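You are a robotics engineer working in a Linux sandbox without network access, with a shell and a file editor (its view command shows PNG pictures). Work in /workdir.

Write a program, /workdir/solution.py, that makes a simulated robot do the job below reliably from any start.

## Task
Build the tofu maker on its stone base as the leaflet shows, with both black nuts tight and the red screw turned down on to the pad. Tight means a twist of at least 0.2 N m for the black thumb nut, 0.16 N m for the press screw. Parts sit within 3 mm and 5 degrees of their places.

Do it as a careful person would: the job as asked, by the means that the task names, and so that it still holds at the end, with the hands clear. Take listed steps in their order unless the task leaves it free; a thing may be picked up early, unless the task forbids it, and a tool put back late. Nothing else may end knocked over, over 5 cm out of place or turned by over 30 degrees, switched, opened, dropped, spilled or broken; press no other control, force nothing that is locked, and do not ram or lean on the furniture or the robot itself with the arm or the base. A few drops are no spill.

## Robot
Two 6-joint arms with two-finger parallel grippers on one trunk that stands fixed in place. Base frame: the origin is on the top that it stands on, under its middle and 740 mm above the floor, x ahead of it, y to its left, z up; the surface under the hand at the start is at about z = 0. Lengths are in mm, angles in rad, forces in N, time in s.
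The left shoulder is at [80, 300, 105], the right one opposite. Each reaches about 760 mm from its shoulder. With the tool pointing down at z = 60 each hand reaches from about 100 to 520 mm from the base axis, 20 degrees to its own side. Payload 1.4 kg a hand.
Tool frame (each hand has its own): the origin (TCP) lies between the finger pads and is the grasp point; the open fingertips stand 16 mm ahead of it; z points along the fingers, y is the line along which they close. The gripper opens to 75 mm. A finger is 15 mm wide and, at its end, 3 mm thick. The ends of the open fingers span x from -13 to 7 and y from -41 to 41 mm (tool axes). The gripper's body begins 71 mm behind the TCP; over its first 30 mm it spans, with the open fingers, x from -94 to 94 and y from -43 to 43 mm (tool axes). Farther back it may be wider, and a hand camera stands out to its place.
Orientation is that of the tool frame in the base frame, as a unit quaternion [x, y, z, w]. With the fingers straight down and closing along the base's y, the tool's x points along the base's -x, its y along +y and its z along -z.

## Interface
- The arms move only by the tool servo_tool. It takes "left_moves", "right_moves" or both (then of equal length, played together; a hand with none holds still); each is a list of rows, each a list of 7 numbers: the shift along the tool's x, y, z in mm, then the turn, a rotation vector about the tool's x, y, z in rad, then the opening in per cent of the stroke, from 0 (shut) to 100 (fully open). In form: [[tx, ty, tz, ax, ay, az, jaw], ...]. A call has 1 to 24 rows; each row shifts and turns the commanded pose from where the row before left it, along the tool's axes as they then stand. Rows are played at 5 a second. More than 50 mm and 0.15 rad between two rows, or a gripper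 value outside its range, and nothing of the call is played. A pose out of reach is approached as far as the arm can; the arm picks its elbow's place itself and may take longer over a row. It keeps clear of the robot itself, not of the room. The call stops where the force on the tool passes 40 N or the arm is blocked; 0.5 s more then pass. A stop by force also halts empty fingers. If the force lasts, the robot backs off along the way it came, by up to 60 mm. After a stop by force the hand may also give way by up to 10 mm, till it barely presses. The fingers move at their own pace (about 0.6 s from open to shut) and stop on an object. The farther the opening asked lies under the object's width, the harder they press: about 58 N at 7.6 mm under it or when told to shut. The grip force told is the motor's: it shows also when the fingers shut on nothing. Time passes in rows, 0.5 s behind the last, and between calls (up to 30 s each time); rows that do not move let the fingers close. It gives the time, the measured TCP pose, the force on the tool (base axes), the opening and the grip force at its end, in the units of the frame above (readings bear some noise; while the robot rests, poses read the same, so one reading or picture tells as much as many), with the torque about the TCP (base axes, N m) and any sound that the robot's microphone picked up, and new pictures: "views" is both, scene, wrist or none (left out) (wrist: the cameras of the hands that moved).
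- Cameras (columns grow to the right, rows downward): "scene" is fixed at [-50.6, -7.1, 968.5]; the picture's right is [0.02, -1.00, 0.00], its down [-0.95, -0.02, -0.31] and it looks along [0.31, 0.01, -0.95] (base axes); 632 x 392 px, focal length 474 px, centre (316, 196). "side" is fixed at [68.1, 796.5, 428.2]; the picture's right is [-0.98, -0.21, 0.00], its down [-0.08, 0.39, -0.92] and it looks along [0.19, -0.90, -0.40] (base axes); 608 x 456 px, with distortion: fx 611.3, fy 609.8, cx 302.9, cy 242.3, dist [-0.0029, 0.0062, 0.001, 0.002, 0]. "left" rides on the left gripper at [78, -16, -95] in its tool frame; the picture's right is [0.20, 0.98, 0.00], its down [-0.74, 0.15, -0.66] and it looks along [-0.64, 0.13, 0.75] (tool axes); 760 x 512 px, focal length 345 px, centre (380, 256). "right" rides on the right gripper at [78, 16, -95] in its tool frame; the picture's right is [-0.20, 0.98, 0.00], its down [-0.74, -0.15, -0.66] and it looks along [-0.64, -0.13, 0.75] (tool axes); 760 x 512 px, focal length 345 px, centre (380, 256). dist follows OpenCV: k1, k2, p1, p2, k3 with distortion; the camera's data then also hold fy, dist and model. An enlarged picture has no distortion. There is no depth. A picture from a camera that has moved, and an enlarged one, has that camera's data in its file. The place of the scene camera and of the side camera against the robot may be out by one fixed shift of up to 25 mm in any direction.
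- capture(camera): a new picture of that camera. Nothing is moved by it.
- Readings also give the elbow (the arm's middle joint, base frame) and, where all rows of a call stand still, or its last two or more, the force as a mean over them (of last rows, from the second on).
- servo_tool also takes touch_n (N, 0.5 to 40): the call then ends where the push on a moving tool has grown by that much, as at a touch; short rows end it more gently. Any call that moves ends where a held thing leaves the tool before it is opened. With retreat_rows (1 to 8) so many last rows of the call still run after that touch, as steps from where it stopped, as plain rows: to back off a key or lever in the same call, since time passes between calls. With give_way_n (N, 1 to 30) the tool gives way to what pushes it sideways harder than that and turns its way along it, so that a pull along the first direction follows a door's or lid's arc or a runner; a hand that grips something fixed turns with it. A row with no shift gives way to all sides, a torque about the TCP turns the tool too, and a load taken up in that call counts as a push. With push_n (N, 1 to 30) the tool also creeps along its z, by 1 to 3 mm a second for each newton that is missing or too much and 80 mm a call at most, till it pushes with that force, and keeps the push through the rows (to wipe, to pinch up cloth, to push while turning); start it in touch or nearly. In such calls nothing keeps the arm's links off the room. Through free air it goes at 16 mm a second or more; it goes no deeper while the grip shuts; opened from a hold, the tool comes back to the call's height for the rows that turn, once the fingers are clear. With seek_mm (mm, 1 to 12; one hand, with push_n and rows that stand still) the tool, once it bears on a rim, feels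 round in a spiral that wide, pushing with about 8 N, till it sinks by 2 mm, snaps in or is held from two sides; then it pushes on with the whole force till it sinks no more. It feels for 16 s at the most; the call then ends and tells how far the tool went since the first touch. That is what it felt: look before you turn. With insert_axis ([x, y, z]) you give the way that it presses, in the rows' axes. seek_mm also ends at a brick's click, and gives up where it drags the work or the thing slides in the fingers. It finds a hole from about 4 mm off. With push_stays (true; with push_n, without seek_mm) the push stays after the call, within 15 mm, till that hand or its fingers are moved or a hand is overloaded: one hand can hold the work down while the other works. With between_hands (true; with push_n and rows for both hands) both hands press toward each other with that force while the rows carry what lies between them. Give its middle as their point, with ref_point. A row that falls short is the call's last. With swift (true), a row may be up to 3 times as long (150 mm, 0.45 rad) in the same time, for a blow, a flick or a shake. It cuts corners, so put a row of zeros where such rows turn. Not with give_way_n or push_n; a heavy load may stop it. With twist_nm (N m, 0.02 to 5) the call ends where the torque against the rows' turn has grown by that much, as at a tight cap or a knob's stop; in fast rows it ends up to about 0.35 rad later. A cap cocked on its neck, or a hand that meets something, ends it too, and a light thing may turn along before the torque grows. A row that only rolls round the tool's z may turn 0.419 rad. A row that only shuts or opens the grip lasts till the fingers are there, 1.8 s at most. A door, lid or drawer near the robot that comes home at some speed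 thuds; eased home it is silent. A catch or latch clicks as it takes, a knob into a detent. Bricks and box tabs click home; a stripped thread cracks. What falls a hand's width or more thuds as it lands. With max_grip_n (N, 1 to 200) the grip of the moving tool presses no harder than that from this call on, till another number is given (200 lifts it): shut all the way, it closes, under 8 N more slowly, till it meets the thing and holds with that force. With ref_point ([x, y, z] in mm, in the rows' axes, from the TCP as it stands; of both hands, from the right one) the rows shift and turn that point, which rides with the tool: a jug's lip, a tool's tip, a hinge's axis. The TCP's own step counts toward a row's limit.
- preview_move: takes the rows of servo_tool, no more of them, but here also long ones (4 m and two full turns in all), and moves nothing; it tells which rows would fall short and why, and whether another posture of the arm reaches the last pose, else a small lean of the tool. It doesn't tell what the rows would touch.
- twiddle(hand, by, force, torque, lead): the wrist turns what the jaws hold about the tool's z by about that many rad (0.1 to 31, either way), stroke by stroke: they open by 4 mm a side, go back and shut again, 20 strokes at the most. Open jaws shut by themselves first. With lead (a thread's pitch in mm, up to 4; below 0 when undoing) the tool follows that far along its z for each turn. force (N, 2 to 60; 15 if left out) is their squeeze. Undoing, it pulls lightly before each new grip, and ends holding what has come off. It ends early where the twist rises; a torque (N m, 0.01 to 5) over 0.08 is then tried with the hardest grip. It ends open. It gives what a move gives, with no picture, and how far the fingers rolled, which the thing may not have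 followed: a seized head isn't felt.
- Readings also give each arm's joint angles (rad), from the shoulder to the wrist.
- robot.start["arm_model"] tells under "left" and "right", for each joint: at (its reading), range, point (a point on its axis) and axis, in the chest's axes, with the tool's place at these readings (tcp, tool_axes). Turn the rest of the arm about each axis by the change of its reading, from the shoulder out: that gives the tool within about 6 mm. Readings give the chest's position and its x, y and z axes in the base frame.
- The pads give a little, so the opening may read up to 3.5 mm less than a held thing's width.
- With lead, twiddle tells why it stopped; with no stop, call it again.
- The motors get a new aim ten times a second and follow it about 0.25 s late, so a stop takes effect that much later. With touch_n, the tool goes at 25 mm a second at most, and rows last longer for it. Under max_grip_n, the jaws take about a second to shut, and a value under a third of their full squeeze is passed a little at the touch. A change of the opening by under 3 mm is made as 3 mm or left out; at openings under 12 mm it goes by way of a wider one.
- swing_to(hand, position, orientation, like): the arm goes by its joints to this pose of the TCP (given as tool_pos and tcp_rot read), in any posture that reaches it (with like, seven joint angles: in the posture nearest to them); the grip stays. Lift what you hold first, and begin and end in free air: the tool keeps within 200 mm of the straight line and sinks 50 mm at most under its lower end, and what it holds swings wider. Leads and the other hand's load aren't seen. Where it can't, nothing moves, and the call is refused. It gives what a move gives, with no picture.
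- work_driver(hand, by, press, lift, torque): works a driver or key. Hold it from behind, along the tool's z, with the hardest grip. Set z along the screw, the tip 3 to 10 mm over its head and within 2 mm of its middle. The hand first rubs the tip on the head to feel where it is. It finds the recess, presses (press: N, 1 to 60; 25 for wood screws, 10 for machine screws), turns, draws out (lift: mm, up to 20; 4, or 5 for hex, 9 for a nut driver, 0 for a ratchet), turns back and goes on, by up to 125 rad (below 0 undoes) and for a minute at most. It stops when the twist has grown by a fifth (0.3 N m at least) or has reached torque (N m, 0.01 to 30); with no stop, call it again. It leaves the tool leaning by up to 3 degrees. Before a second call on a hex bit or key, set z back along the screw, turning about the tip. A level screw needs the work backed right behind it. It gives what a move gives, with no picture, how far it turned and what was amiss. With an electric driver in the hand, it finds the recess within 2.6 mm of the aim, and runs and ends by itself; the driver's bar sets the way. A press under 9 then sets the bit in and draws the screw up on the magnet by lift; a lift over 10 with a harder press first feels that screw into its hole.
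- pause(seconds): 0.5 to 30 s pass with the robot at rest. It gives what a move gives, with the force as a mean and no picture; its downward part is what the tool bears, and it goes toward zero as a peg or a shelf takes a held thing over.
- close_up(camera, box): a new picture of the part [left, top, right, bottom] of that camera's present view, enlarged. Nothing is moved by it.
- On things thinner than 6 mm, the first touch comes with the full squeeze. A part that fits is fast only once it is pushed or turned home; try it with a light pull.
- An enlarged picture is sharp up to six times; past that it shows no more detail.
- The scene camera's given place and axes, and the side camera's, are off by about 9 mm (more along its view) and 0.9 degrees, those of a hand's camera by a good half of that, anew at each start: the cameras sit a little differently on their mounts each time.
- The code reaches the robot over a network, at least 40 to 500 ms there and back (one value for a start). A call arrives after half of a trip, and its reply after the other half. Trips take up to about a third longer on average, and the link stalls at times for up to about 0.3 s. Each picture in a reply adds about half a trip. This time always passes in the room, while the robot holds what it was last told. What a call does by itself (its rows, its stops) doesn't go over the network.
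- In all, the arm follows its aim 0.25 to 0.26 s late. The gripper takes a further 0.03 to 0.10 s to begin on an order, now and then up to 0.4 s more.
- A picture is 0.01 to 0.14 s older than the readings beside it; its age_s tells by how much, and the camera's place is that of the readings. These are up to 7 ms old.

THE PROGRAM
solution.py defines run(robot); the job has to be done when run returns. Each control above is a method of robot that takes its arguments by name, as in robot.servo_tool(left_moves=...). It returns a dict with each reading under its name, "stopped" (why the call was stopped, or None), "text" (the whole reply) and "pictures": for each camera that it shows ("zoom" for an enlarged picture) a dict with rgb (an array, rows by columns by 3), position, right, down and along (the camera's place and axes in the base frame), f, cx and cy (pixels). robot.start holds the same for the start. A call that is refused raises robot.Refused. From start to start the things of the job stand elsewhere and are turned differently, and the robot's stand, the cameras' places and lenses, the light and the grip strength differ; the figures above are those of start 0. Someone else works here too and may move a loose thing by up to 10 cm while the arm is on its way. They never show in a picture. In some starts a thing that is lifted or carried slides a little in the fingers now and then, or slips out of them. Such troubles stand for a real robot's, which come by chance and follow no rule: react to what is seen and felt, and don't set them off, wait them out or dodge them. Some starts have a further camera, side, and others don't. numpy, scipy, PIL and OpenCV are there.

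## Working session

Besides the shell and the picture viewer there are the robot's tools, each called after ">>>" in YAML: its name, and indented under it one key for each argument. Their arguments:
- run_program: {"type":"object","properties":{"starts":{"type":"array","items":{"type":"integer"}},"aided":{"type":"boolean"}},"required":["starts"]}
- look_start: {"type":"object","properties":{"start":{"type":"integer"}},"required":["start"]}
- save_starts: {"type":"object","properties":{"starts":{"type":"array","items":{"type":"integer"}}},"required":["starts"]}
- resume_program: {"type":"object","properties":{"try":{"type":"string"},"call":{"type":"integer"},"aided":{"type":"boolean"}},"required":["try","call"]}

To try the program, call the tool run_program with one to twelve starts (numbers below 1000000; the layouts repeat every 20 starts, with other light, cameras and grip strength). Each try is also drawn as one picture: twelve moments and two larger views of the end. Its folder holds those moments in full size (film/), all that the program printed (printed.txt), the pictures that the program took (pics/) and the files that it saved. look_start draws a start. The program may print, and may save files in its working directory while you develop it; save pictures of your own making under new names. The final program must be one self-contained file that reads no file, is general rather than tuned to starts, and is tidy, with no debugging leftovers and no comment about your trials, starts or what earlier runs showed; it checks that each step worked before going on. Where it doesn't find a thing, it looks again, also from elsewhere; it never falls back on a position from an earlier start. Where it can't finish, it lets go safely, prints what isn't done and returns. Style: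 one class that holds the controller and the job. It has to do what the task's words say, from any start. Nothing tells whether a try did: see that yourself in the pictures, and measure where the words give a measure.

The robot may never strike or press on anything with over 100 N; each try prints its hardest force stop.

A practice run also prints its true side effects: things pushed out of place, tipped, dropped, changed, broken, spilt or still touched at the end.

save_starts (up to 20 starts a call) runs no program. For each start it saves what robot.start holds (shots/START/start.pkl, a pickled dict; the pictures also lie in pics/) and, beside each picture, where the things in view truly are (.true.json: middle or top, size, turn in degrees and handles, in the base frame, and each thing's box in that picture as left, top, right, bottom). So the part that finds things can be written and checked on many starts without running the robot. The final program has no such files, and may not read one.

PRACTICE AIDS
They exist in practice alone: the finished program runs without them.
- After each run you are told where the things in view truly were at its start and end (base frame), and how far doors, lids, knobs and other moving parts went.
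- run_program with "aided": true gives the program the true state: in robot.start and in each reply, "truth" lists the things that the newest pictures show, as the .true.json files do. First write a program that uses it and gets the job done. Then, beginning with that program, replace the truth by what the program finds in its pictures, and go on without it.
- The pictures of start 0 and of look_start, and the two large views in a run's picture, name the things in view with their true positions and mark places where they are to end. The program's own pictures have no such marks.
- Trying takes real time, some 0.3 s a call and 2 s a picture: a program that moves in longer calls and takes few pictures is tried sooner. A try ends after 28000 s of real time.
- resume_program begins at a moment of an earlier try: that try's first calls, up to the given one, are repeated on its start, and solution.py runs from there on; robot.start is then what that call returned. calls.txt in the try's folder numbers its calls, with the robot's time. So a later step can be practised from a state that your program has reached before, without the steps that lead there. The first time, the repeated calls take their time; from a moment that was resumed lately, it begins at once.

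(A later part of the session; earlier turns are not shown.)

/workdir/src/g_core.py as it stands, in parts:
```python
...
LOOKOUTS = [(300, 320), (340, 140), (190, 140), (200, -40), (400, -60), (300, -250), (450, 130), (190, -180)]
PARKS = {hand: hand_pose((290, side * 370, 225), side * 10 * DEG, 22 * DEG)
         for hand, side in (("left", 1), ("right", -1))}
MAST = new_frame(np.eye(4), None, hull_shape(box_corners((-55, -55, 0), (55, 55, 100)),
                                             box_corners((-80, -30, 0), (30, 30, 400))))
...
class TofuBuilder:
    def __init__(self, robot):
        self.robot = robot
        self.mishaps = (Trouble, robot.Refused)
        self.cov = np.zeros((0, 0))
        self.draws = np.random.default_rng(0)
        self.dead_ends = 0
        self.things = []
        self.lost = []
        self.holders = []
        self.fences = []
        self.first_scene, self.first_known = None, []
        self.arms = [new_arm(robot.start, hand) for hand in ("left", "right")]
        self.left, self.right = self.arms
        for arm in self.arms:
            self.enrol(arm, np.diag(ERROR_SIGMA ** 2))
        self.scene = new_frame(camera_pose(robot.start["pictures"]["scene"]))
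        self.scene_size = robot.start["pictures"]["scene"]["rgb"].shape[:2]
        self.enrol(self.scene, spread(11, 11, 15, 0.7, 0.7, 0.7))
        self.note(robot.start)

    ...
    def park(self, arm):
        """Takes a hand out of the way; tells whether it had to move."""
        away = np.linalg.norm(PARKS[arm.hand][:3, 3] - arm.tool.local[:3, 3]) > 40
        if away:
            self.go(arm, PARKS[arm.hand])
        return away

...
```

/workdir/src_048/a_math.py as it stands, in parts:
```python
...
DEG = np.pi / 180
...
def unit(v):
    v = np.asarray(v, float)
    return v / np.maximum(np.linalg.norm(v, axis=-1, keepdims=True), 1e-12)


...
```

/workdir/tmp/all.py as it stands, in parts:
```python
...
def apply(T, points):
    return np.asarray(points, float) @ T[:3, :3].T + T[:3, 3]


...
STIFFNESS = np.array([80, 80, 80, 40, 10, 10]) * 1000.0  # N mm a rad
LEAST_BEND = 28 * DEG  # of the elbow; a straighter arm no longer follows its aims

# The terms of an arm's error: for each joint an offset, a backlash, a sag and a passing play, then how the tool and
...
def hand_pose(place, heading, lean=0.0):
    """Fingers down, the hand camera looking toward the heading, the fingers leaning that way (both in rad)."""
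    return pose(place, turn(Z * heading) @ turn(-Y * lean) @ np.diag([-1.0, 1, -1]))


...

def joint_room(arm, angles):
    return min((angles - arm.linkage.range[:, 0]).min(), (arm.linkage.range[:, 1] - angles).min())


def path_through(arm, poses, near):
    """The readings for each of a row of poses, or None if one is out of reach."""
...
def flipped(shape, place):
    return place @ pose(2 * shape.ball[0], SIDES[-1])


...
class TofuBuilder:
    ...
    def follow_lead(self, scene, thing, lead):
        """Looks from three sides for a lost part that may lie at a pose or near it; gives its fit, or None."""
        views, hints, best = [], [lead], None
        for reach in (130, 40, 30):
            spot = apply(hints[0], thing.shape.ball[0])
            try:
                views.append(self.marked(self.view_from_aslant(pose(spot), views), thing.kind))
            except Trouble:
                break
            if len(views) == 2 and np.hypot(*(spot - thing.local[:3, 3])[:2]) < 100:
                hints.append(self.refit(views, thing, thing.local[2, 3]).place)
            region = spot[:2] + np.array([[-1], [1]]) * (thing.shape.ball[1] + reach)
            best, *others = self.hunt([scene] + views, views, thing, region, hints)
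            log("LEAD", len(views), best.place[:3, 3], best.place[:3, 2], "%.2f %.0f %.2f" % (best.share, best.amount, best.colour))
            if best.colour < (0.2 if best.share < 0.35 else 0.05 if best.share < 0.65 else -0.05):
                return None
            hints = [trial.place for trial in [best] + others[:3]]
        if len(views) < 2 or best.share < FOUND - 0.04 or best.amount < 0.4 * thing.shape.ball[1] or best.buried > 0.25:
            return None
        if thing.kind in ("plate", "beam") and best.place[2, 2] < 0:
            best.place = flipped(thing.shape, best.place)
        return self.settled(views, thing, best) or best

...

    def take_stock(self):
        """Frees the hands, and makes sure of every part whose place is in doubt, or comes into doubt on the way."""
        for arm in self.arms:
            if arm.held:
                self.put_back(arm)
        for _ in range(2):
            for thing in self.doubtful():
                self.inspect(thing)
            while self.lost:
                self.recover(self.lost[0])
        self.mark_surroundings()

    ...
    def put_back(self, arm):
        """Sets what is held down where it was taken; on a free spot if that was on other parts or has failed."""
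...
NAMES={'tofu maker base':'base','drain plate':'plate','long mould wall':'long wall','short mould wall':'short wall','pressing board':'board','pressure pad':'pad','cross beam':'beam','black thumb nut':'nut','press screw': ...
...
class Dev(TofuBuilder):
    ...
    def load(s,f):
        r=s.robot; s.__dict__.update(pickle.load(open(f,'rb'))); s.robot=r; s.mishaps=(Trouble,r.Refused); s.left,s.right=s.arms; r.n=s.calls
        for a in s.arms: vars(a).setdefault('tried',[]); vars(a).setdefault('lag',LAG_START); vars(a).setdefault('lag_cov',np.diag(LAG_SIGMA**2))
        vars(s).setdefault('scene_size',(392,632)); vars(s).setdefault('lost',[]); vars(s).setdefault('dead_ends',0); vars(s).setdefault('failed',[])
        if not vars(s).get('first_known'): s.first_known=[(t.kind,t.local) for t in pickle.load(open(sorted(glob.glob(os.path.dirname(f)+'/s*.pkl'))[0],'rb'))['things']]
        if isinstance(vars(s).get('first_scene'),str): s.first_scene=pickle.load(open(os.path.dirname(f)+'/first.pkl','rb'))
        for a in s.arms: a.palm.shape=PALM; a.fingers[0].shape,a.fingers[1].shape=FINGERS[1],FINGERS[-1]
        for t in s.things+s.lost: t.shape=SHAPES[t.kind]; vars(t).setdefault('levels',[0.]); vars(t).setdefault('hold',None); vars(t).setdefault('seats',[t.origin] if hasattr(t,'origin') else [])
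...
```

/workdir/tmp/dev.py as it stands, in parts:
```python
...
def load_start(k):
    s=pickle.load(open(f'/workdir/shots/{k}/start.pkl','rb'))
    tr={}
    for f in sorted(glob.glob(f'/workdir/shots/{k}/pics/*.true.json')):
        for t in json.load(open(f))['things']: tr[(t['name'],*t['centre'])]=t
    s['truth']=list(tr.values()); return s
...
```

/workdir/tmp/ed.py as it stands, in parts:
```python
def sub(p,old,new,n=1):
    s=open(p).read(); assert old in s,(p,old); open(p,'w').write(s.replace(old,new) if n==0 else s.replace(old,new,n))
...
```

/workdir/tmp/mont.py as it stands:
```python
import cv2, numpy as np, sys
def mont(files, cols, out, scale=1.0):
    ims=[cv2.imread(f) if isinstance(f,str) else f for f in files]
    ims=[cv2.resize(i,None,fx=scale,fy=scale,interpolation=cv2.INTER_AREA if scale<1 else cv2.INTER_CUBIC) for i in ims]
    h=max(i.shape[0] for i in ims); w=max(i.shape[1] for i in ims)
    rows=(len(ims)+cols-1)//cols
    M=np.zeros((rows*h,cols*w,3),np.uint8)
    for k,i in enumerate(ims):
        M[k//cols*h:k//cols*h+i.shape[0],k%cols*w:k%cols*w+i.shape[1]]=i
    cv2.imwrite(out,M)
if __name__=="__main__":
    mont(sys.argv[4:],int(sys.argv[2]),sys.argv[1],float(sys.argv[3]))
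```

```bash
cd /workdir && cat > tmp/t29.py <<'E'
import pickle,sys,numpy as np
f=open(f'/workdir/runs/{sys.argv[1]}/rec.pkl','rb'); recs=[]
while True:
    try: recs.append(pickle.load(f))
    except EOFError: break
off=int(sys.argv[2])
for n in range(int(sys.argv[3]),int(sys.argv[4])+1):
    k,kw,r=recs[n-off]
    if 't' in r:
        h='right' if 'right_moves' in kw else 'left'
        print(n,k,h,len(kw.get(h+'_moves',[])),r['t'],np.degrees(r[h+'_joint angles']).round(1),r[h+'_tool_pos'],r['stopped'])
print(np.degrees(recs[0][2]['arm_model']['right']['range']).round(1))
E
python3 tmp/t29.py 050_start316 337 582 606; cat tmp/dev.py | head -60; cat tmp/t27.py
```

```text
582 servo_tool right 24 1650.0 [ 75.2  40.3   0.   37.1  48.9  74.9 -14.6] [177.6, 272.0, 242.9] None
583 servo_tool right 1 1651.2 [ 75.9  40.9   0.   36.6  48.7  74.7 -14.6] [170.5, 276.1, 242.1] None
584 servo_tool right 7 1653.5 [ 76.4  50.9   0.   39.1  50.2  75.8 -14.8] [169.7, 280.4, 121.7] None
585 servo_tool right 3 1655.4 [ 76.2  48.4   0.   47.3  43.4  75.1 -15.6] [170.8, 281.0, 107.7] None
586 servo_tool right 2 1657.1 [ 75.9  48.2   0.   48.1  43.2  74.9 -15.9] [172.4, 279.4, 106.2] None
587 servo_tool right 2 1658.8 [ 75.8  47.7   0.   49.   42.2  75.  -16.2] [174.5, 279.5, 107.2] None
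588 servo_tool right 6 1661.3 [ 76.2  47.3   0.   55.8  36.3  75.1 -16.2] [170.2, 279.6, 79.3] None
589 servo_tool right 2 1663.0 [ 76.   47.3   0.   55.3  36.6  74.8 -16.3] [172.2, 279.5, 81.5] None
590 servo_tool right 2 1664.6 [ 75.9  47.3   0.   53.9  36.8  74.6 -16.2] [173.1, 283.3, 90.0] None
591 servo_tool right 2 1666.3 [ 75.9  47.4   0.   56.2  35.8  74.9 -16.5] [173.2, 279.0, 76.7] None
592 servo_tool right 2 1668.0 [ 75.9  47.4   0.   55.2  36.5  75.1 -16.5] [174.6, 280.0, 81.0] None
593 servo_tool right 3 1670.0 [ 75.8  47.5   0.   55.   36.9  75.  -16.5] [174.7, 279.2, 81.4] None
594 servo_tool right 7 1672.4 [ 75.6  48.3   0.   45.1  46.1  74.9 -16.7] [176.4, 276.6, 117.6] None
595 servo_tool right 9 1675.7 [ 74.9  46.5   0.   16.9  57.8  74.1 -15.9] [179.8, 273.7, 291.2] None
596 servo_tool right 1 1677.0 [ 75.4  40.9   0.   31.   50.1  74.3 -14.6] [174.7, 275.3, 275.3] None
597 servo_tool right 9 1679.7 [ 76.2  50.9   0.   40.5  50.9  74.9 -15.4] [167.9, 273.6, 111.7] None
598 servo_tool right 2 1681.4 [ 75.9  49.    0.   44.9  47.3  75.  -15.6] [171.7, 273.5, 109.4] None
599 servo_tool right 2 1683.1 [ 75.8  49.    0.   44.9  47.3  75.4 -15.6] [173.7, 273.6, 109.6] None
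600 servo_tool right 2 1684.7 [ 75.8  49.    0.   44.7  47.3  75.4 -15.7] [173.9, 273.8, 110.7] None
601 servo_tool right 5 1687.0 [ 76.2  48.5   0.   48.2  43.7  75.3 -15.9] [170.7, 277.2, 100.7] None
602 servo_tool right 4 1688.7 [ 76.   47.7   0.   51.8  40.9  75.6 -15.4] [172.5, 276.1, 90.9] None
603 servo_tool right 4 1690.5 [ 75.9  47.1   0.   55.2  37.7  75.3 -15.4] [173.1, 275.7, 81.7] None
604 servo_tool right 1 1691.6 [ 75.9  47.1   0.   55.3  37.7  75.3 -15.4] [173.2, 275.7, 81.8] None
605 servo_tool right 2 1694.6 [ 76.1  46.3   0.   57.   36.2  75.3 -15.3] [170.8, 275.4, 81.4] None
606 servo_tool right 3 1696.6 [ 76.   46.3   0.   57.   36.3  75.3 -15.3] [171.1, 275.4, 81.4] None
[[-148.  173.]
 [ -88.  118.]
 [   0.    0.]
 [   2.  175.]
 [ -88.   88.]
 [   2.  178.]
 [-118.  118.]]
import pickle,sys,glob,json,time,os
_src=''.join(open(_f).read() for _f in sorted(glob.glob('/workdir/src/*.py'))+['/workdir/tmp/devjob.py'] if 'z_run' not in _f)
open('/workdir/tmp/all.py','w').write(_src); exec(compile(_src,'/workdir/tmp/all.py','exec'))
from mont import mont
def load_start(k):
    s=pickle.load(open(f'/workdir/shots/{k}/start.pkl','rb'))
    tr={}
    for f in sorted(glob.glob(f'/workdir/shots/{k}/pics/*.true.json')):
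        for t in json.load(open(f))['things']: tr[(t['name'],*t['centre'])]=t
    s['truth']=list(tr.values()); return s
class FakeRobot:
    Refused=Exception
    def __init__(s,st): s.start=st
def load_state(k,f):
    s=Dev(FakeRobot(load_start(k))); s.load('/workdir/runs/'+f); return s
class Refused(Exception): pass
class Diverged(BaseException): pass
def read_rec(run):
    out=[]; f=open(f'/workdir/runs/{run}/rec.pkl','rb'); files={}
    for p in sorted(glob.glob(f'/workdir/runs/{run}/pics/*.png'),key=lambda p:int(os.path.basename(p).split('_')[0])): files.setdefault(os.path.basename(p)[:-4].split('_')[1],[]).append(p)
    while True:
        try: e=pickle.load(f)
        except EOFError: return out
        if isinstance(e[2],dict):
            for c,p in e[2]['pictures'].items(): p['file']=files[c].pop(0)
        out.append(e)
def with_rgb(r): return dict(r,pictures={c:dict(p,rgb=cv2.imread(p['file'])[...,::-1].copy()) for c,p in r['pictures'].items()})
class Replay:
    """Gives the recorded replies whatever is asked; raises Diverged when the calls differ by more than tol."""
    Refused=Refused
    def __init__(s,run,at=0,until=10**9,tol=5.0): s.rec=read_rec(run); s.start=with_rgb(s.rec[0][2]); s.i=at; s.until=until; s.tol=tol
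    def __getattr__(s,k):
        def g(**kw):
            s.i+=1
            if s.i>=len(s.rec) or s.i>s.until: raise Diverged('end')
            m,a,r=s.rec[s.i]
            if m!=k or set(a)!=set(kw): raise Diverged(f'call {s.i}: {m} {list(a)} vs {k} {list(kw)}')
            for key in a:
                if key.endswith('moves') and np.abs(np.sum(a[key],0)-np.sum(kw[key],0))[:3].max()>s.tol: raise Diverged(f'call {s.i} rows differ')
            if isinstance(r,str): raise Refused(r)
            return with_rgb(r)
        return g
def replay(run,state=None,until=10**9,tol=5.0,out=sys.stdout):
    SAVE[0]=False; LOG[0]=out
    s=Dev(Replay(run,state or 0,until,tol))
    try:
        if state: s.load(f'/workdir/runs/{run}/s{state:04d}.pkl'); s.carry_on()
        else: s.build()
    except Diverged as e: print('DIVERGED',e)
    return s
# offline walk with routes
from dev import *
SAVE[0]=False; LOG[0]=open('/dev/null','w')
def jump(arm,q): arm.angles=q; set_error(arm,arm.error)
def trip(s,arm,goal,opening):
    q=angles_for(arm,goal)
    if q is None: return '(REACH)'
    legs=s.route(arm,q,opening); note=''
    if legs is None:
        p=angles_for(arm,PARKS[arm.hand]); l0=s.route(arm,p,opening); jump(arm,p); legs=s.route(arm,q,opening); note='(viapark%s)'%('' if l0 else ' NOPARK')
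    jump(arm,q)
    return note+('(NOWAY)' if legs is None else '')
for k in map(int,sys.argv[1:]):
    s=Dev(FakeRobot(load_start(k))); s.from_truth()
    if s.missing(): print(k,'missing',s.missing()); continue
    s.first_known=s.known(); s.mark_surroundings(); out=[]
    for a in s.arms: jump(a,angles_for(a,PARKS[a.hand]))
    for kind,place in s.steps():
        thing=min(s.named(kind,False),key=lambda t:np.linalg.norm(t.local[:3,3]-place()[:3,3])); r=''
        try:
            for _ in range(5):
                m=s.plan_fetch(thing,place()); arm=m.arm; h=m.hold; other=s.left if arm is s.right else s.right
                r+=trip(s,other,PARKS[other.hand],45)
                at=thing.local@h.take@h.grip
                r+=trip(s,arm,backed(at,50,h.slant),h.opening)
                up=s.rise(arm,angles_for(arm,at),at[2,3]+35)
                if up is None: r+='(NORISE)'
                else: jump(arm,up[-1])
                thing.local,thing.parent,arm.held=inverse(h.grip),arm.tool,thing
                if m.spot is not None: goal,entry=m.spot@m.tip,FREE_ENTRY
                elif kind in THREADS:
                    spec=HOLDS[kind]; unveer=flat_pose(0,0,0,np.pi-yaw_of(h.grip)); grip=unveer@h.grip
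                    first=s.widest_swing(arm,place(),spec.entry+16,grip,range(60,0,-10))-5*DEG
                    r+='[%.0f/%.0f]'%(first/DEG,s.widest_swing(arm,place(),spec.free_at,grip,(60,45,30,15))/DEG)
                    goal,entry=s.facing(arm,place(),0,first)@unveer,spec.entry
                else: goal,entry=place()@h.put,HOLDS[kind].entry
                r+=trip(s,arm,s.tool_for(arm,goal,entry+14),h.width)
                thing.local,thing.parent,arm.held=goal,None,None
                if m.spot is None: r+=f'{arm.hand[0]}{h.cost:.0f}@{np.degrees(np.arccos(-h.grip[2,2])):.0f}'; break
                r+=f'{arm.hand[0]}{"T" if h.slant else "F"}{m.cost:.0f}>'; thing.local=m.spot
        except Trouble as e: r+='FAIL %s'%e; thing.parent=None; s.left.held=s.right.held=None
        out.append(f'{SHORT[kind]}:{r}'); thing.local=place(); thing.placed=True
    print(k,' '.join(out),flush=True)
```

```bash
cd /workdir && grep -n "TEXT" runs/050_start316/log.txt | grep -v "torque" | cut -c1-260 | head -20; grep -l "other arm" runs/04*/log.txt runs/03*/log.txt 2>/dev/null; for r in runs/047*; do echo $r; cat $r/printed.txt | cut -c1-300; done; cat tmp/ed.py
```

```text
376:  #595 TEXT ['right hand out of reach, approached as far as the arm can: row 9 (row 9: the arm is stretched; short by 10.0 mm and 0.017 rad)']
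554:  #702 TEXT ['right hand out of reach, approached as far as the arm can: row 2 (row 2: the arm would meet the other arm; short by 5.0 mm and 0.017 rad)']
870:  #898 TEXT ['right hand out of reach, approached as far as the arm can: row 24 (row 24: the arm would meet the other arm; short by 4.0 mm and 0.0 rad)']
875:  #899 TEXT ['right hand out of reach, approached as far as the arm can: row 1 (row 1: the arm would meet the other arm; short by 4.0 mm and 0.017 rad)']
runs/047_start17/log.txt
runs/033_start3/log.txt
runs/047_start10
DROP short wall [232, 4, 184] .; trying again
 found [231, 11, 5] 57 (2 0 0 tilt57)
DROP screw [335, 345, 138] .; trying again
 found [330, 347, 6] 0 (3 -0 0)
the screw slipped out of the left hand; trying again
 found [330, 346, 6] 0 (2 -0 0)
The tofu maker is built.
runs/047_start13
DROP short wall [251, 0, 162] .; trying again
 found [242, 108, 0] 0 (1 -1 0)
DROP pad [198, -27, 140] .; trying again
 found [162, 16, -1] 0 (-0 -3 -1)
DROP screw [379, 358, 157] .; trying again
 found [377, 359, 6] 0 (-1 1 0)
The tofu maker is built.
runs/047_start16
DROP short wall [210, 3, 138] .; trying again
 found [243, 70, 6] 77 (1 -1 0 tilt77)
DROP pad [162, -11, 43] .; trying again
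 found [162, -11, -1] 0 (0 -2 -1)
the beam does not go in; trying again
DROP screw [302, -62, 61] .; trying again
 found [303, -63, 20] 90 (3 -2 8 tilt90)
The tofu maker is built.
runs/047_start17
DROP short wall [231, 3, 116] .; trying again
 found [234, 65, 0] 0 (1 -1 0)
DROP short wall [232, 4, 113] .; trying again
 found [233, 21, 6] 72 (1 -1 0 tilt73)
DROP pad [164, 19, 80] .; trying again
 found [169, 62, 0] 0 (1 -3 0)
DROP nut [409, -40, 105] .; trying again
 found [408, -37, 0] 0 (1 -2 0)
DROP screw [240, 313, 135] .; trying again
the screw is not found; trying again
 found [131, 332, 70] 178 (-0 -1 -0 tilt180)
the right arm was stopped: out of reach; trying again
the right arm was stopped: out of reach; trying again
no hand can get at the screw; trying again
the right arm was stopped: out of reach; trying again
the right arm was stopped: out of reach; trying again
Not done (the right arm was stopped: out of reach): screw.
runs/047_start2
DROP short wall [211, -2, 199] .; trying again
 found [212, -2, 0] 0 (1 -0 -0)
DROP pad [147, -15, 141] .; trying again
 found [142, -9, 15] 179 (0 -1 -1 tilt180)
DROP screw [354, 335, 136] .; trying again
 found [523, 213, 70] 179 (1 0 0 tilt180)
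the screw is not where it was set down; trying again
 found [268, -92, 20] 89 (2 -1 1 tilt90)
the left arm was stopped: out of reach; trying again
the left arm was stopped: out of reach; trying again
the left arm was stopped: out of reach; trying again
the left arm was stopped: out of reach; trying again
the left arm was stopped: out of reach; trying again
Not done (the left arm was stopped: out of reach): screw.
runs/047_start4
DROP short wall [229, -17, 67] .; trying again
 found [233, -19, 0] 0 (1 -1 0)
DROP short wall [231, -18, 160] .; trying again
 found [226, 5, 0] 0 (0 -1 0)
the pad is not seen where it was; trying again
 found [280, -80, 0] 0 (0 -2 -0)
DROP screw [314, -73, 59] .; trying again
 found [212, -101, 70] 179 (0 -2 0 tilt180)
the left arm was stopped: out of reach; trying again
the left arm was stopped: out of reach; trying again
the left arm was stopped: out of reach; trying again
the left arm was stopped: out of reach; trying again
the left arm was stopped: out of reach; trying again
the left arm was stopped: out of reach; trying again
The tofu maker is built.
def sub(p,old,new,n=1):
    s=open(p).read(); assert old in s,(p,old); open(p,'w').write(s.replace(old,new) if n==0 else s.replace(old,new,n))
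def span(p,a,b,new):
    s=open(p).read(); i=s.index(a); j=s.index(b,i) if b else len(s); open(p,'w').write(s[:i]+new+s[j:])
A,B,C,D,E,F,G,H,I,J,K=['/workdir/src/'+n+'.py' for n in 'a_math b_shape c_parts d_fit e_arm f_find g_core h_find i_handle j_turn k_job'.split()]
DEV='/workdir/tmp/devjob.py'
```

```bash
cd /workdir/tmp && cat > t30.py <<'E'
from dev import *
for k in range(19):
    st=load_start(k)
    print(k,[(t['name'],t['centre'],t.get('size'),t['foot_top_z']) for t in st['truth'] if t['name'] not in NAMES and (abs(t['centre'][1])>330)])
E
OMP_NUM_THREADS=1 python3 t30.py | cut -c1-420
```

```text
0 [('screw stand', [293.0, 334.0, 16.0], [50.0, 50.0, 32.0], [0.0, 32.0]), ('green leaf glass', [305.0, 460.0, 38.0], [52.0, 52.0, 76.0], [0.0, 76.0]), ('amber tea flask', [210.0, 460.0, 33.0], [56.0, 56.0, 66.0], [0.0, 66.0])]
1 [('screw stand', [365.0, 339.0, 16.0], [50.0, 50.0, 32.0], [0.0, 32.0]), ('green leaf glass', [305.0, 460.0, 38.0], [52.0, 52.0, 76.0], [0.0, 76.0]), ('amber tea flask', [210.0, 460.0, 33.0], [56.0, 56.0, 66.0], [0.0, 66.0])]
2 [('screw stand', [354.0, 335.0, 16.0], [50.0, 50.0, 32.0], [0.0, 32.0]), ('green leaf glass', [305.0, 460.0, 38.0], [52.0, 52.0, 76.0], [0.0, 76.0]), ('amber tea flask', [210.0, 460.0, 33.0], [56.0, 56.0, 66.0], [0.0, 66.0])]
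3 [('screw stand', [292.0, 353.0, 16.0], [50.0, 50.0, 32.0], [0.0, 32.0]), ('green leaf glass', [305.0, 460.0, 38.0], [52.0, 52.0, 76.0], [0.0, 76.0]), ('amber tea flask', [210.0, 460.0, 33.0], [56.0, 56.0, 66.0], [0.0, 66.0])]
4 [('green leaf glass', [305.0, 460.0, 38.0], [52.0, 52.0, 76.0], [0.0, 76.0]), ('amber tea flask', [210.0, 460.0, 33.0], [56.0, 56.0, 66.0], [0.0, 66.0])]
5 [('screw stand', [223.0, 342.0, 16.0], [50.0, 50.0, 32.0], [0.0, 32.0]), ('green leaf glass', [305.0, 460.0, 38.0], [52.0, 52.0, 76.0], [0.0, 76.0]), ('amber tea flask', [210.0, 460.0, 33.0], [56.0, 56.0, 66.0], [0.0, 66.0])]
6 [('green leaf glass', [305.0, 460.0, 38.0], [52.0, 52.0, 76.0], [0.0, 76.0]), ('amber tea flask', [210.0, 460.0, 33.0], [56.0, 56.0, 66.0], [0.0, 66.0])]
7 [('screw stand', [362.0, 341.0, 16.0], [50.0, 50.0, 32.0], [0.0, 32.0]), ('green leaf glass', [305.0, 460.0, 38.0], [52.0, 52.0, 76.0], [0.0, 76.0])]
8 [('screw stand', [402.0, 341.0, 16.0], [50.0, 50.0, 32.0], [0.0, 32.0]), ('green leaf glass', [305.0, 460.0, 38.0], [52.0, 52.0, 76.0], [0.0, 76.0]), ('amber tea flask', [210.0, 460.0, 33.0], [56.0, 56.0, 66.0], [0.0, 66.0])]
9 [('screw stand', [292.0, 348.0, 16.0], [50.0, 50.0, 32.0], [0.0, 32.0]), ('green leaf glass', [305.0, 460.0, 38.0], [52.0, 52.0, 76.0], [0.0, 76.0]), ('amber tea flask', [210.0, 460.0, 33.0], [56.0, 56.0, 66.0], [0.0, 66.0])]
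10 [('screw stand', [329.0, 346.0, 16.0], [50.0, 50.0, 32.0], [0.0, 32.0]), ('green leaf glass', [305.0, 460.0, 38.0], [52.0, 52.0, 76.0], [0.0, 76.0])]
11 [('green leaf glass', [305.0, 460.0, 38.0], [52.0, 52.0, 76.0], [0.0, 76.0]), ('amber tea flask', [210.0, 460.0, 33.0], [56.0, 56.0, 66.0], [0.0, 66.0])]
12 [('green leaf glass', [305.0, 460.0, 38.0], [52.0, 52.0, 76.0], [0.0, 76.0]), ('amber tea flask', [210.0, 460.0, 33.0], [56.0, 56.0, 66.0], [0.0, 66.0])]
13 [('screw stand', [380.0, 359.0, 16.0], [50.0, 50.0, 32.0], [0.0, 32.0]), ('green leaf glass', [305.0, 460.0, 38.0], [52.0, 52.0, 76.0], [0.0, 76.0]), ('amber tea flask', [210.0, 460.0, 33.0], [56.0, 56.0, 66.0], [0.0, 66.0])]
14 [('green leaf glass', [305.0, 460.0, 38.0], [52.0, 52.0, 76.0], [0.0, 76.0]), ('amber tea flask', [210.0, 460.0, 33.0], [56.0, 56.0, 66.0], [0.0, 66.0])]
15 [('green leaf glass', [305.0, 460.0, 38.0], [52.0, 52.0, 76.0], [0.0, 76.0]), ('amber tea flask', [210.0, 460.0, 33.0], [56.0, 56.0, 66.0], [0.0, 66.0])]
16 [('green leaf glass', [305.0, 460.0, 38.0], [52.0, 52.0, 76.0], [0.0, 76.0]), ('amber tea flask', [210.0, 460.0, 33.0], [56.0, 56.0, 66.0], [0.0, 66.0])]
17 [('green leaf glass', [305.0, 460.0, 38.0], [52.0, 52.0, 76.0], [0.0, 76.0]), ('amber tea flask', [210.0, 460.0, 33.0], [56.0, 56.0, 66.0], [0.0, 66.0])]
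18 [('screw stand', [390.0, 350.0, 16.0], [50.0, 50.0, 32.0], [0.0, 32.0]), ('green leaf glass', [305.0, 460.0, 38.0], [52.0, 52.0, 76.0], [0.0, 76.0]), ('amber tea flask', [210.0, 460.0, 33.0], [56.0, 56.0, 66.0], [0.0, 66.0])]
```

View /workdir/runs/050_start316/film.png

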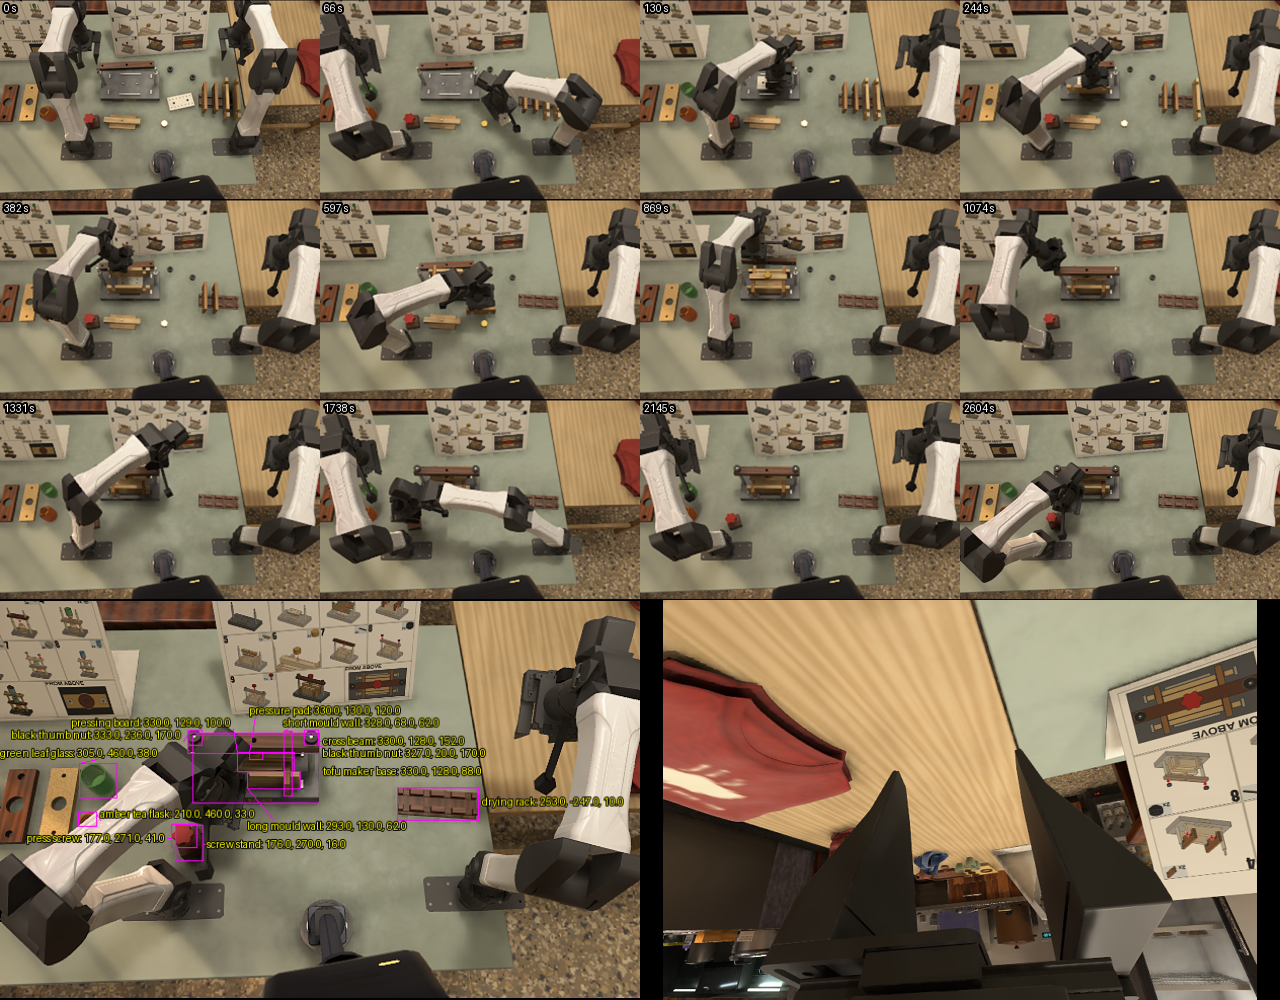

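```bash
cd /workdir/tmp && cat > t31.py <<'E'
from dev import *
for k in (19,39,59,79,99,119,1019):
    try: st=load_start(k)
    except Exception as e: print(k,e); continue
    print(k)
    for t in st['truth']:
        if k==19 or t['name']=='tofu maker base': print('  ',t['name'],t['centre'],t.get('yaw'),t.get('size'),t['foot_top_z'])
st=load_start(19); print(st['arm_model']['left'])
E
OMP_NUM_THREADS=1 python3 t31.py | cut -c1-900; ls /workdir/shots/19/pics
```

```text
19
   tofu maker base [614.0, 283.0, 88.0] -179.0 [250.0, 130.0, 176.0] [0.0, 176.0]
   drain plate [418.0, 320.0, 6.0] -180.0 [108.0, 60.0, 12.0] [0.0, 12.0]
   long mould wall [237.0, 298.0, 40.0] -99.0 [170.0, 12.0, 60.0] [10.0, 70.0]
   short mould wall [324.0, 284.0, 40.0] -99.0 [120.0, 12.0, 60.0] [10.0, 70.0]
   long mould wall [193.0, 305.0, 40.0] -99.0 [170.0, 12.0, 60.0] [10.0, 70.0]
   short mould wall [280.0, 291.0, 40.0] -99.0 [120.0, 12.0, 60.0] [10.0, 70.0]
   pressing board [606.0, 430.0, 20.0] -177.0 [148.0, 59.0, 40.0] [0.0, 40.0]
   pressure pad [418.0, 397.0, 8.0] 163.0 [28.0, 28.0, 16.0] [0.0, 16.0]
   cross beam [518.0, 181.0, 10.0] -178.0 [246.0, 30.0, 20.0] [0.0, 20.0]
   black thumb nut [456.0, 121.0, 8.0] -163.0 [26.0, 26.0, 16.0] [0.0, 16.0]
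   black thumb nut [452.0, 252.0, 8.0] -164.0 [26.0, 26.0, 16.0] [0.0, 16.0]
   press screw [789.0, 267.0, 41.0] 180.0 [44.0, 39.0, 70.0] [6.0, 76.0]
   drying rack [259.0, 294.0, 10.0] -99.0 [60.0, 168.0, 20.0] [0.0, 20.0]
   tofu maker leaflet [477.0, -15.0, 133.0] 178.0 [420.0, 193.0, 265.0] [0.0, 265.0]
   screw stand [789.0, 267.0, 16.0] 180.0 [50.0, 50.0, 32.0] [0.0, 32.0]
39
   tofu maker base [614.0, 283.0, 88.0] -179.0 [250.0, 130.0, 176.0] [0.0, 176.0]
59
   tofu maker base [614.0, 283.0, 88.0] -179.0 [250.0, 130.0, 176.0] [0.0, 176.0]
79
   tofu maker base [614.0, 283.0, 88.0] -179.0 [250.0, 130.0, 176.0] [0.0, 176.0]
99
   tofu maker base [614.0, 283.0, 88.0] -179.0 [250.0, 130.0, 176.0] [0.0, 176.0]
119
   tofu maker base [614.0, 283.0, 88.0] -179.0 [250.0, 130.0, 176.0] [0.0, 176.0]
1019
   tofu maker base [614.0, 283.0, 88.0] -179.0 [250.0, 130.0, 176.0] [0.0, 176.0]
{'at': [0.0089, 0.43947, 0.0, 1.34024, 1.37811, 1.56416, 0.01222], 'range': [[-2.58309, 3.01942], [-1.53589, 2.05949], [0.0, 0.0], [0.03491, 3.05433], [-1.53589, 1.53589], [0.03491, 3.10669], [-2.05949, 2.05949]], 'point': [[60.0, 300.0, -40.9], [80.0, 299.8, 0.0], [80.0, 299.8, 0.0], [192.3, 298.8, 239.0], [444.4, 296.6, 246.8], [482.7, 296.3, 172.2], [442.6, 296.4, 137.5]], 'axis': [[0.0, 0.0, -1.0], [0.0088, 1.0, 0.0], [0.0, 0.0, 0.0], [0.0088, 1.0, 0.0], [0.0088, 1.0, 0.0], [0.9998, -0.0088, -0.0163], [0.0163, 0.0064, 0.9998]], 'slides': [False, False, False, False, False, False, False], 'tcp': [396.5, 295.4, 7.3], 'tool_axes': [[-0.9999, -0.0033, 0.0163], [-0.0034, 1.0, -0.0064], [-0.0163, -0.0064, -0.9998]]}
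000_left.json
000_left.png
000_left.true.json
000_right.json
000_right.png
000_right.true.json
000_scene.json
000_scene.png
000_scene.true.json
000_side.json
000_side.png
000_side.true.json
```

>>> look_start:
  start: 19

```text
t: 0.0
left_tool_pos: [396.5, 295.5, 112.4]
left_tcp_rot: [-0.002, 1.0, -0.004, -0.008]
left_wrist_force: [-1.0, 0.7, -0.7]
left_ft_torque: [0.04, 0.01, 0.03]
left_opening: 74.9
left_grip_force: 0.2
left_joint angles: [0.009, 0.44, 0.0, 1.34, 1.379, 1.564, 0.012]
left_elbow: [191.9, 299.1, 343.8]
right_tool_pos: [396.7, -295.1, 119.0]
right_tcp_rot: [0.0, 1.0, 0.004, -0.017]
right_wrist_force: [-0.3, 1.0, 0.0]
right_ft_torque: [0.04, 0.0, 0.0]
right_opening: 74.9
right_grip_force: 0.1
right_joint angles: [0.009, 0.459, 0.0, 1.288, 1.426, 1.562, 0.009]
right_elbow: [197.1, -299.1, 341.9]
chest position: [-0.1, -0.1, 104.8]
chest axes: [[1.0, 0.0, 0.0], [0.0, 1.0, 0.0], [0.0, 0.0, 1.0]]
pictures: runs/051_start19/pics/000_scene.png, runs/051_start19/pics/000_right.png, runs/051_start19/pics/000_left.png, runs/051_start19/pics/000_side.png
```

View /workdir/runs/051_start19/pics/000_scene.png

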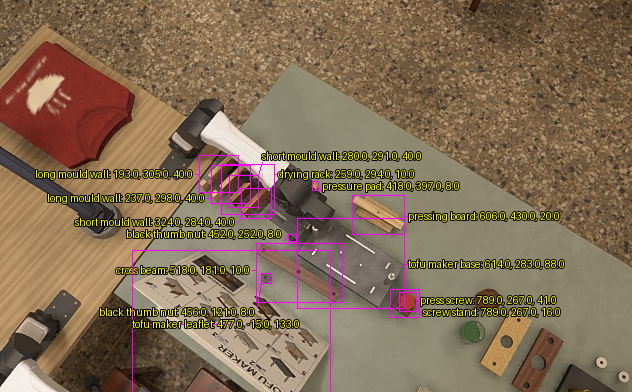

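View /workdir/runs/051_start19/pics/000_side.png

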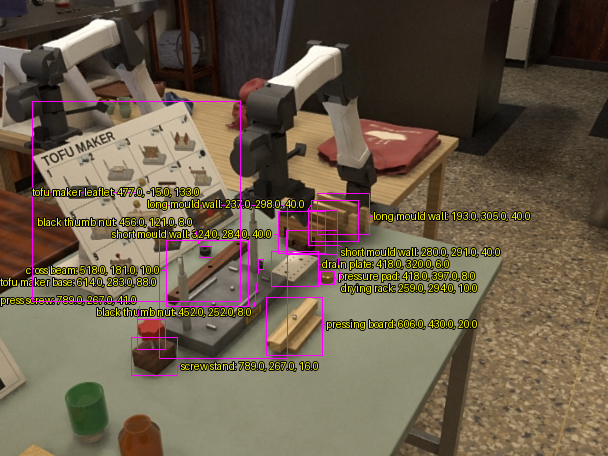

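```bash
cd /workdir/tmp
python3 - <<'E'
from ed import *
sub(E,'''LEAST_BEND = 28 * DEG  # of the elbow; a straighter arm no longer follows its aims
''','''LEAST_BEND = 23 * DEG  # of the elbow; a straighter arm no longer follows its aims
''')
sub(E,'''def joint_room(arm, angles):
    return min((angles - arm.linkage.range[:, 0]).min(), (arm.linkage.range[:, 1] - angles).min())
''','''def joint_room(arm, angles):
    """How far the joints are from their ends. The elbow's bend counts less, as a small shift uses up much of it."""
    low, high = arm.linkage.range.T
    return min(((angles - low) / (1, 1, 4.5, 1, 1, 1)).min(), (high - angles).min())
''')
sub(G,'''PARKS = {hand: hand_pose((290, side * 370, 225), side * 10 * DEG, 22 * DEG)
         for hand, side in (("left", 1), ("right", -1))}
''','''PARKS = {"left": hand_pose((260, 430, 225), 28 * DEG, 22 * DEG),
         "right": hand_pose((290, -370, 225), -10 * DEG, 22 * DEG)}
''')
sub(H,'''        if thing.kind in ("plate", "beam") and best.place[2, 2] < 0:
            best.place = flipped(thing.shape, best.place)
''','''        # Plate and beam look the same from both faces. On its side, a part's top is taken to face the way it rolled.
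        rolled = unit((best.place - thing.local)[:3, 3] * (1, 1, 0))
        if thing.kind in ("plate", "beam") and best.place[:3, 2] @ (Z + 0.3 * rolled) < 0:
            best.place = flipped(thing.shape, best.place)
''')
sub(H,'''    def take_stock(self):
        """Frees the hands, and makes sure of every part whose place is in doubt, or comes into doubt on the way."""
        for arm in self.arms:
            if arm.held:
                self.put_back(arm)
''','''    def free_hands(self):
        for arm in self.arms:
            if arm.held:
                self.put_back(arm)

    def take_stock(self):
        """Frees the hands, and makes sure of every part whose place is in doubt, or comes into doubt on the way."""
        self.free_hands()
''')
sub(K,'''        for arm in self.arms:
            if arm.held:
                self.put_back(arm)
            self.park(arm)
''','''        self.free_hands()
        for arm in self.arms:
            self.park(arm)
''')
E
grep -n "def unit" -A4 ../src/a_math.py; grep -n "def flipped" -A8 ../src/*.py; grep -n "joint_room" ../src/*.py
(OMP_NUM_THREADS=1 python3 t27.py 4 6 12 16 0 1 2 3 5 7 > t27a.txt 2>&1 &) ; (OMP_NUM_THREADS=1 python3 t27.py 8 9 10 11 13 14 15 17 18 > t27b.txt 2>&1 &); sleep 420; cat t27a.txt t27b.txt
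```

```text
18:def unit(v):
19-    v = np.asarray(v, float)
20-    return v / np.maximum(np.linalg.norm(v, axis=-1, keepdims=True), 1e-12)
21-
22-
../src/f_find.py:240:def flipped(shape, place):
../src/f_find.py-241-    return place @ pose(2 * shape.ball[0], SIDES[-1])
../src/f_find.py-242-
../src/f_find.py-243-
../src/f_find.py-244-def same_lie(shape, a, b):
../src/f_find.py-245-    """Tells whether a shape lies much the same at two poses; a small one is round."""
../src/f_find.py-246-    middle, size = shape.ball
../src/f_find.py-247-    return (np.linalg.norm(apply(a, middle) - apply(b, middle)) < min(0.5 * size, 12) and a[:3, 2] @ b[:3, 2] > 0.93
../src/f_find.py-248-            and (size < 50 or abs(a[:3, 0] @ b[:3, 0]) > 0.98))
../src/e_arm.py:157:    return angles if joint_room(arm, angles) > margin else None
../src/e_arm.py:160:def joint_room(arm, angles):
../src/g_core.py:405:        for margin in (min(3 * DEG, joint_room(arm, near) - 0.3 * DEG), 0.0):
../src/g_core.py:456:            return min(self.clearance(arm, angles, arm.opening, None, arm.held, 60), 4 * joint_room(arm, angles) / DEG)
../src/i_handle.py:13:        cost = 15 * DEG / min(joint_room(arm, angles) for angles in path[1:]) + (6 * tries if tries < 2 else np.inf)
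4 P:rF16>l9@0 L:rF10>l4@35 L:rF9>l2@10 S:rF11>l5@30 S:rF11>l5@30 Bd:l3@0 Pd:l4@10 Bm:l8@30 N:[45/60]l4@30 N:[55/60]l3@40 Sc:[35/45]r4@51
6 P:rF16>l9@0 L:rF10>l3@0 L:rF10>l2@10 S:rF12>l5@30 S:rF11>l5@30 Bd:l3@0 Pd:l4@10 Bm:l5@37 N:[55/60]l3@40 N:[55/60]l3@40 Sc:[35/45]r4@51
12 P:l12@0 L:rF9>l3@0 L:rF8>l2@10 S:rF11>l5@30 S:rF10>l5@30 Bd:l3@0 Pd:l4@10 Bm:l7@37 N:[55/60]l2@30 N:[55/60]l3@40 Sc:[35/45]r4@51
16 P:rF15>l8@0 L:rF10>l4@35 L:rF9>l2@10 S:rF11>l5@30 S:rF11>l5@30 Bd:l3@0 Pd:l4@10 Bm:l14@30 N:[55/60]l3@40 N:[55/60]l3@40 Sc:[35/45]r4@51
0 P:rF14>l8@0 L:rF10>l4@35 L:rF9>l2@10 S:rF11>l5@30 S:rF11>l5@30 Bd:l3@0 Pd:l4@20 Bm:l7@37 N:rF8>[45/60]l2@30 N:[55/60]l3@30 Sc:[45/60]l2@35
1 P:l14@0 L:rF10>l4@35 L:rF9>l2@10 S:rF11>l5@30 S:rF11>l5@30 Bd:rF12>l4@0 Pd:l4@10 Bm:l5@30 N:[55/60]l4@40 N:[55/60]l3@40 Sc:[45/60]l2@35
2 P:rF15>l8@0 L:rF10>l3@0 L:rF9>l2@10 S:rF11>l5@30 S:rF11>l5@30 Bd:l3@0 Pd:l4@10 Bm:l6@30 N:[35/60]l6@22 N:[55/60]l3@40 Sc:[45/60]l3@35
3 P:rF19>l11@0 L:rF10>l3@0 L:rF9>l2@0 S:rF11>l5@30 S:rF11>l5@30 Bd:l3@0 Pd:l4@10 Bm:l5@30 N:[55/60]l3@40 N:[55/60]l3@40 Sc:[45/60]l2@35
5 P:l10@0 L:rF10>l3@0 L:rF9>l2@10 S:rF11>l5@30 S:rF11>l5@30 Bd:l5@0 Pd:l4@10 Bm:l4@30 N:rF8>[45/60]l2@30 N:[55/60]l2@30 Sc:[45/60]l2@35
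8 P:l9@0 L:rF10>l3@0 L:rF9>l2@10 S:rF12>l6@30 S:rF11>l5@30 Bd:l3@0 Pd:l8@18 Bm:l6@30 N:[55/60]l3@30 N:[55/60]l2@30 Sc:[45/60]l2@35
9 P:rF17>l10@0 L:rF10>l3@0 L:rF9>l2@0 S:rF11>l5@30 S:rF11>l5@30 Bd:l3@0 Pd:l4@10 Bm:l6@37 N:[55/60]l3@40 N:[55/60]l3@30 Sc:[45/60]l2@35
10 P:l9@0 L:rF10>l4@35 L:rF9>l2@10 S:rF11>l5@30 S:rF11>l5@30 Bd:l3@0 Pd:l4@10 Bm:l19@30 N:[45/60]l2@30 N:[55/60]l3@40 Sc:[45/60]l2@35
11 P:rF15>l8@0 L:rF10>l4@35 L:rF9>l2@10 S:rF11>l5@30 S:rF11>l5@30 Bd:l3@0 Pd:l4@10 Bm:l8@30 N:[45/60]l3@30 N:[55/60]l3@30 Sc:[45/60]l2@35
13 P:rF16>l9@0 L:rF10>l4@35 L:rF9>l2@10 S:rF11>l5@30 S:rF11>l5@30 Bd:l3@0 Pd:l4@10 Bm:l16@22 N:[35/60]l6@22 N:[55/60]l3@40 Sc:[45/60]l2@35
14 P:rF15>l8@0 L:rF11>l4@35 L:rF9>l2@10 S:rF11>l5@30 S:rF11>l5@30 Bd:l3@10 Pd:l4@10 Bm:l6@37 N:rF8>[45/60]l2@30 N:[55/60]l3@30 Sc:[15/60]l7@21
15 P:l11@0 L:rF10>(viapark NOPARK)l3@10 L:rF9>l2@10 S:rF11>l5@30 S:rF11>l5@30 Bd:l3@0 Pd:l4@10 Bm:l5@30 N:[55/60]l4@30 N:[55/60]l2@30 Sc:[45/60]l11@35
17 P:l12@0 L:rF10>l4@35 L:rF9>l2@10 S:rF11>l5@30 S:rF11>l5@30 Bd:l3@0 Pd:l4@10 Bm:l4@37 N:[55/60]l4@40 N:[55/60]l2@30 Sc:[45/60]l2@35
18 P:lF18>l10@0 L:rF10>l4@35 L:rF9>l2@10 S:rF12>l5@30 S:rF11>l5@30 Bd:l4@10 Pd:l4@10 Bm:l11@22 N:[45/60]l9@30 N:[55/60]l2@30 Sc:[45/60]l2@35
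```

```bash
cd /workdir/tmp && python3 - <<'E'
from ed import *
sub(H,'''        rolled = unit((best.place - thing.local)[:3, 3] * (1, 1, 0))
''','''        rolled = unit(apply(best.place - thing.local, thing.shape.ball[0]) * (1, 1, 0))
''')
E
sed 's#/workdir/src/\*.py#/workdir/src_048/*.py#; s#all.py#all48.py#g' dev.py > dev48.py; sed 's/from dev import/from dev48 import/' t27.py > t27_48.py
(OMP_NUM_THREADS=1 python3 t27_48.py 15 10 2 > t27c.txt 2>&1 &) ; OMP_NUM_THREADS=1 python3 t27_48.py 14 13 16 18; sleep 5; cat t27c.txt
```

```text
14 P:rF14>l8@0 L:rF10>l3@35 L:rF8>l2@10 S:rF10>l4@30 S:rF10>l4@30 Bd:l3@10 Pd:l3@20 Bm:l5@37 N:rF6>[45/60]l1@30 N:[55/60]l1@30 Sc:[15/60]l7@21
13 P:rF15>l9@0 L:rF10>l3@35 L:rF8>l2@10 S:rF10>l4@30 S:rF10>l4@30 Bd:l3@0 Pd:l3@10 Bm:l15@22 N:[35/60]l4@22 N:[55/60]l1@30 Sc:[45/60]l1@35
16 P:rF14>l8@0 L:rF9>l3@35 L:rF8>l2@10 S:rF10>l4@30 S:rF10>l4@30 Bd:l3@0 Pd:l3@10 Bm:l13@30 N:[45/60]l1@30 N:[55/60]l1@30 Sc:[25/45]r1@43
18 P:lF16>l9@0 L:rF10>l3@35 L:rF8>l2@10 S:rF10>l4@30 S:rF10>l4@30 Bd:l3@10 Pd:l3@10 Bm:l10@22 N:[45/60]l8@30 N:[55/60]l1@30 Sc:[45/60]l1@35
15 P:l11@0 L:rF9>l3@0 L:rF8>l2@10 S:rF10>l4@30 S:rF10>l4@30 Bd:l3@0 Pd:l4@10 Bm:l4@30 N:[55/60]l2@30 N:[55/60]l1@30 Sc:[45/60]l11@35
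10 P:l9@0 L:rF9>l3@35 L:rF8>l2@10 S:rF9>l4@30 S:rF9>l4@30 Bd:l3@0 Pd:l3@10 Bm:l18@30 N:[45/60]l1@30 N:[55/60]l2@30 Sc:[45/60]l1@35
2 P:rF14>l8@0 L:rF9>l3@0 L:rF9>l2@10 S:rF10>l4@30 S:rF10>l4@30 Bd:l3@0 Pd:l3@10 Bm:l5@30 N:[35/60]l5@22 N:[55/60]l1@30 Sc:[45/60]l2@35
```

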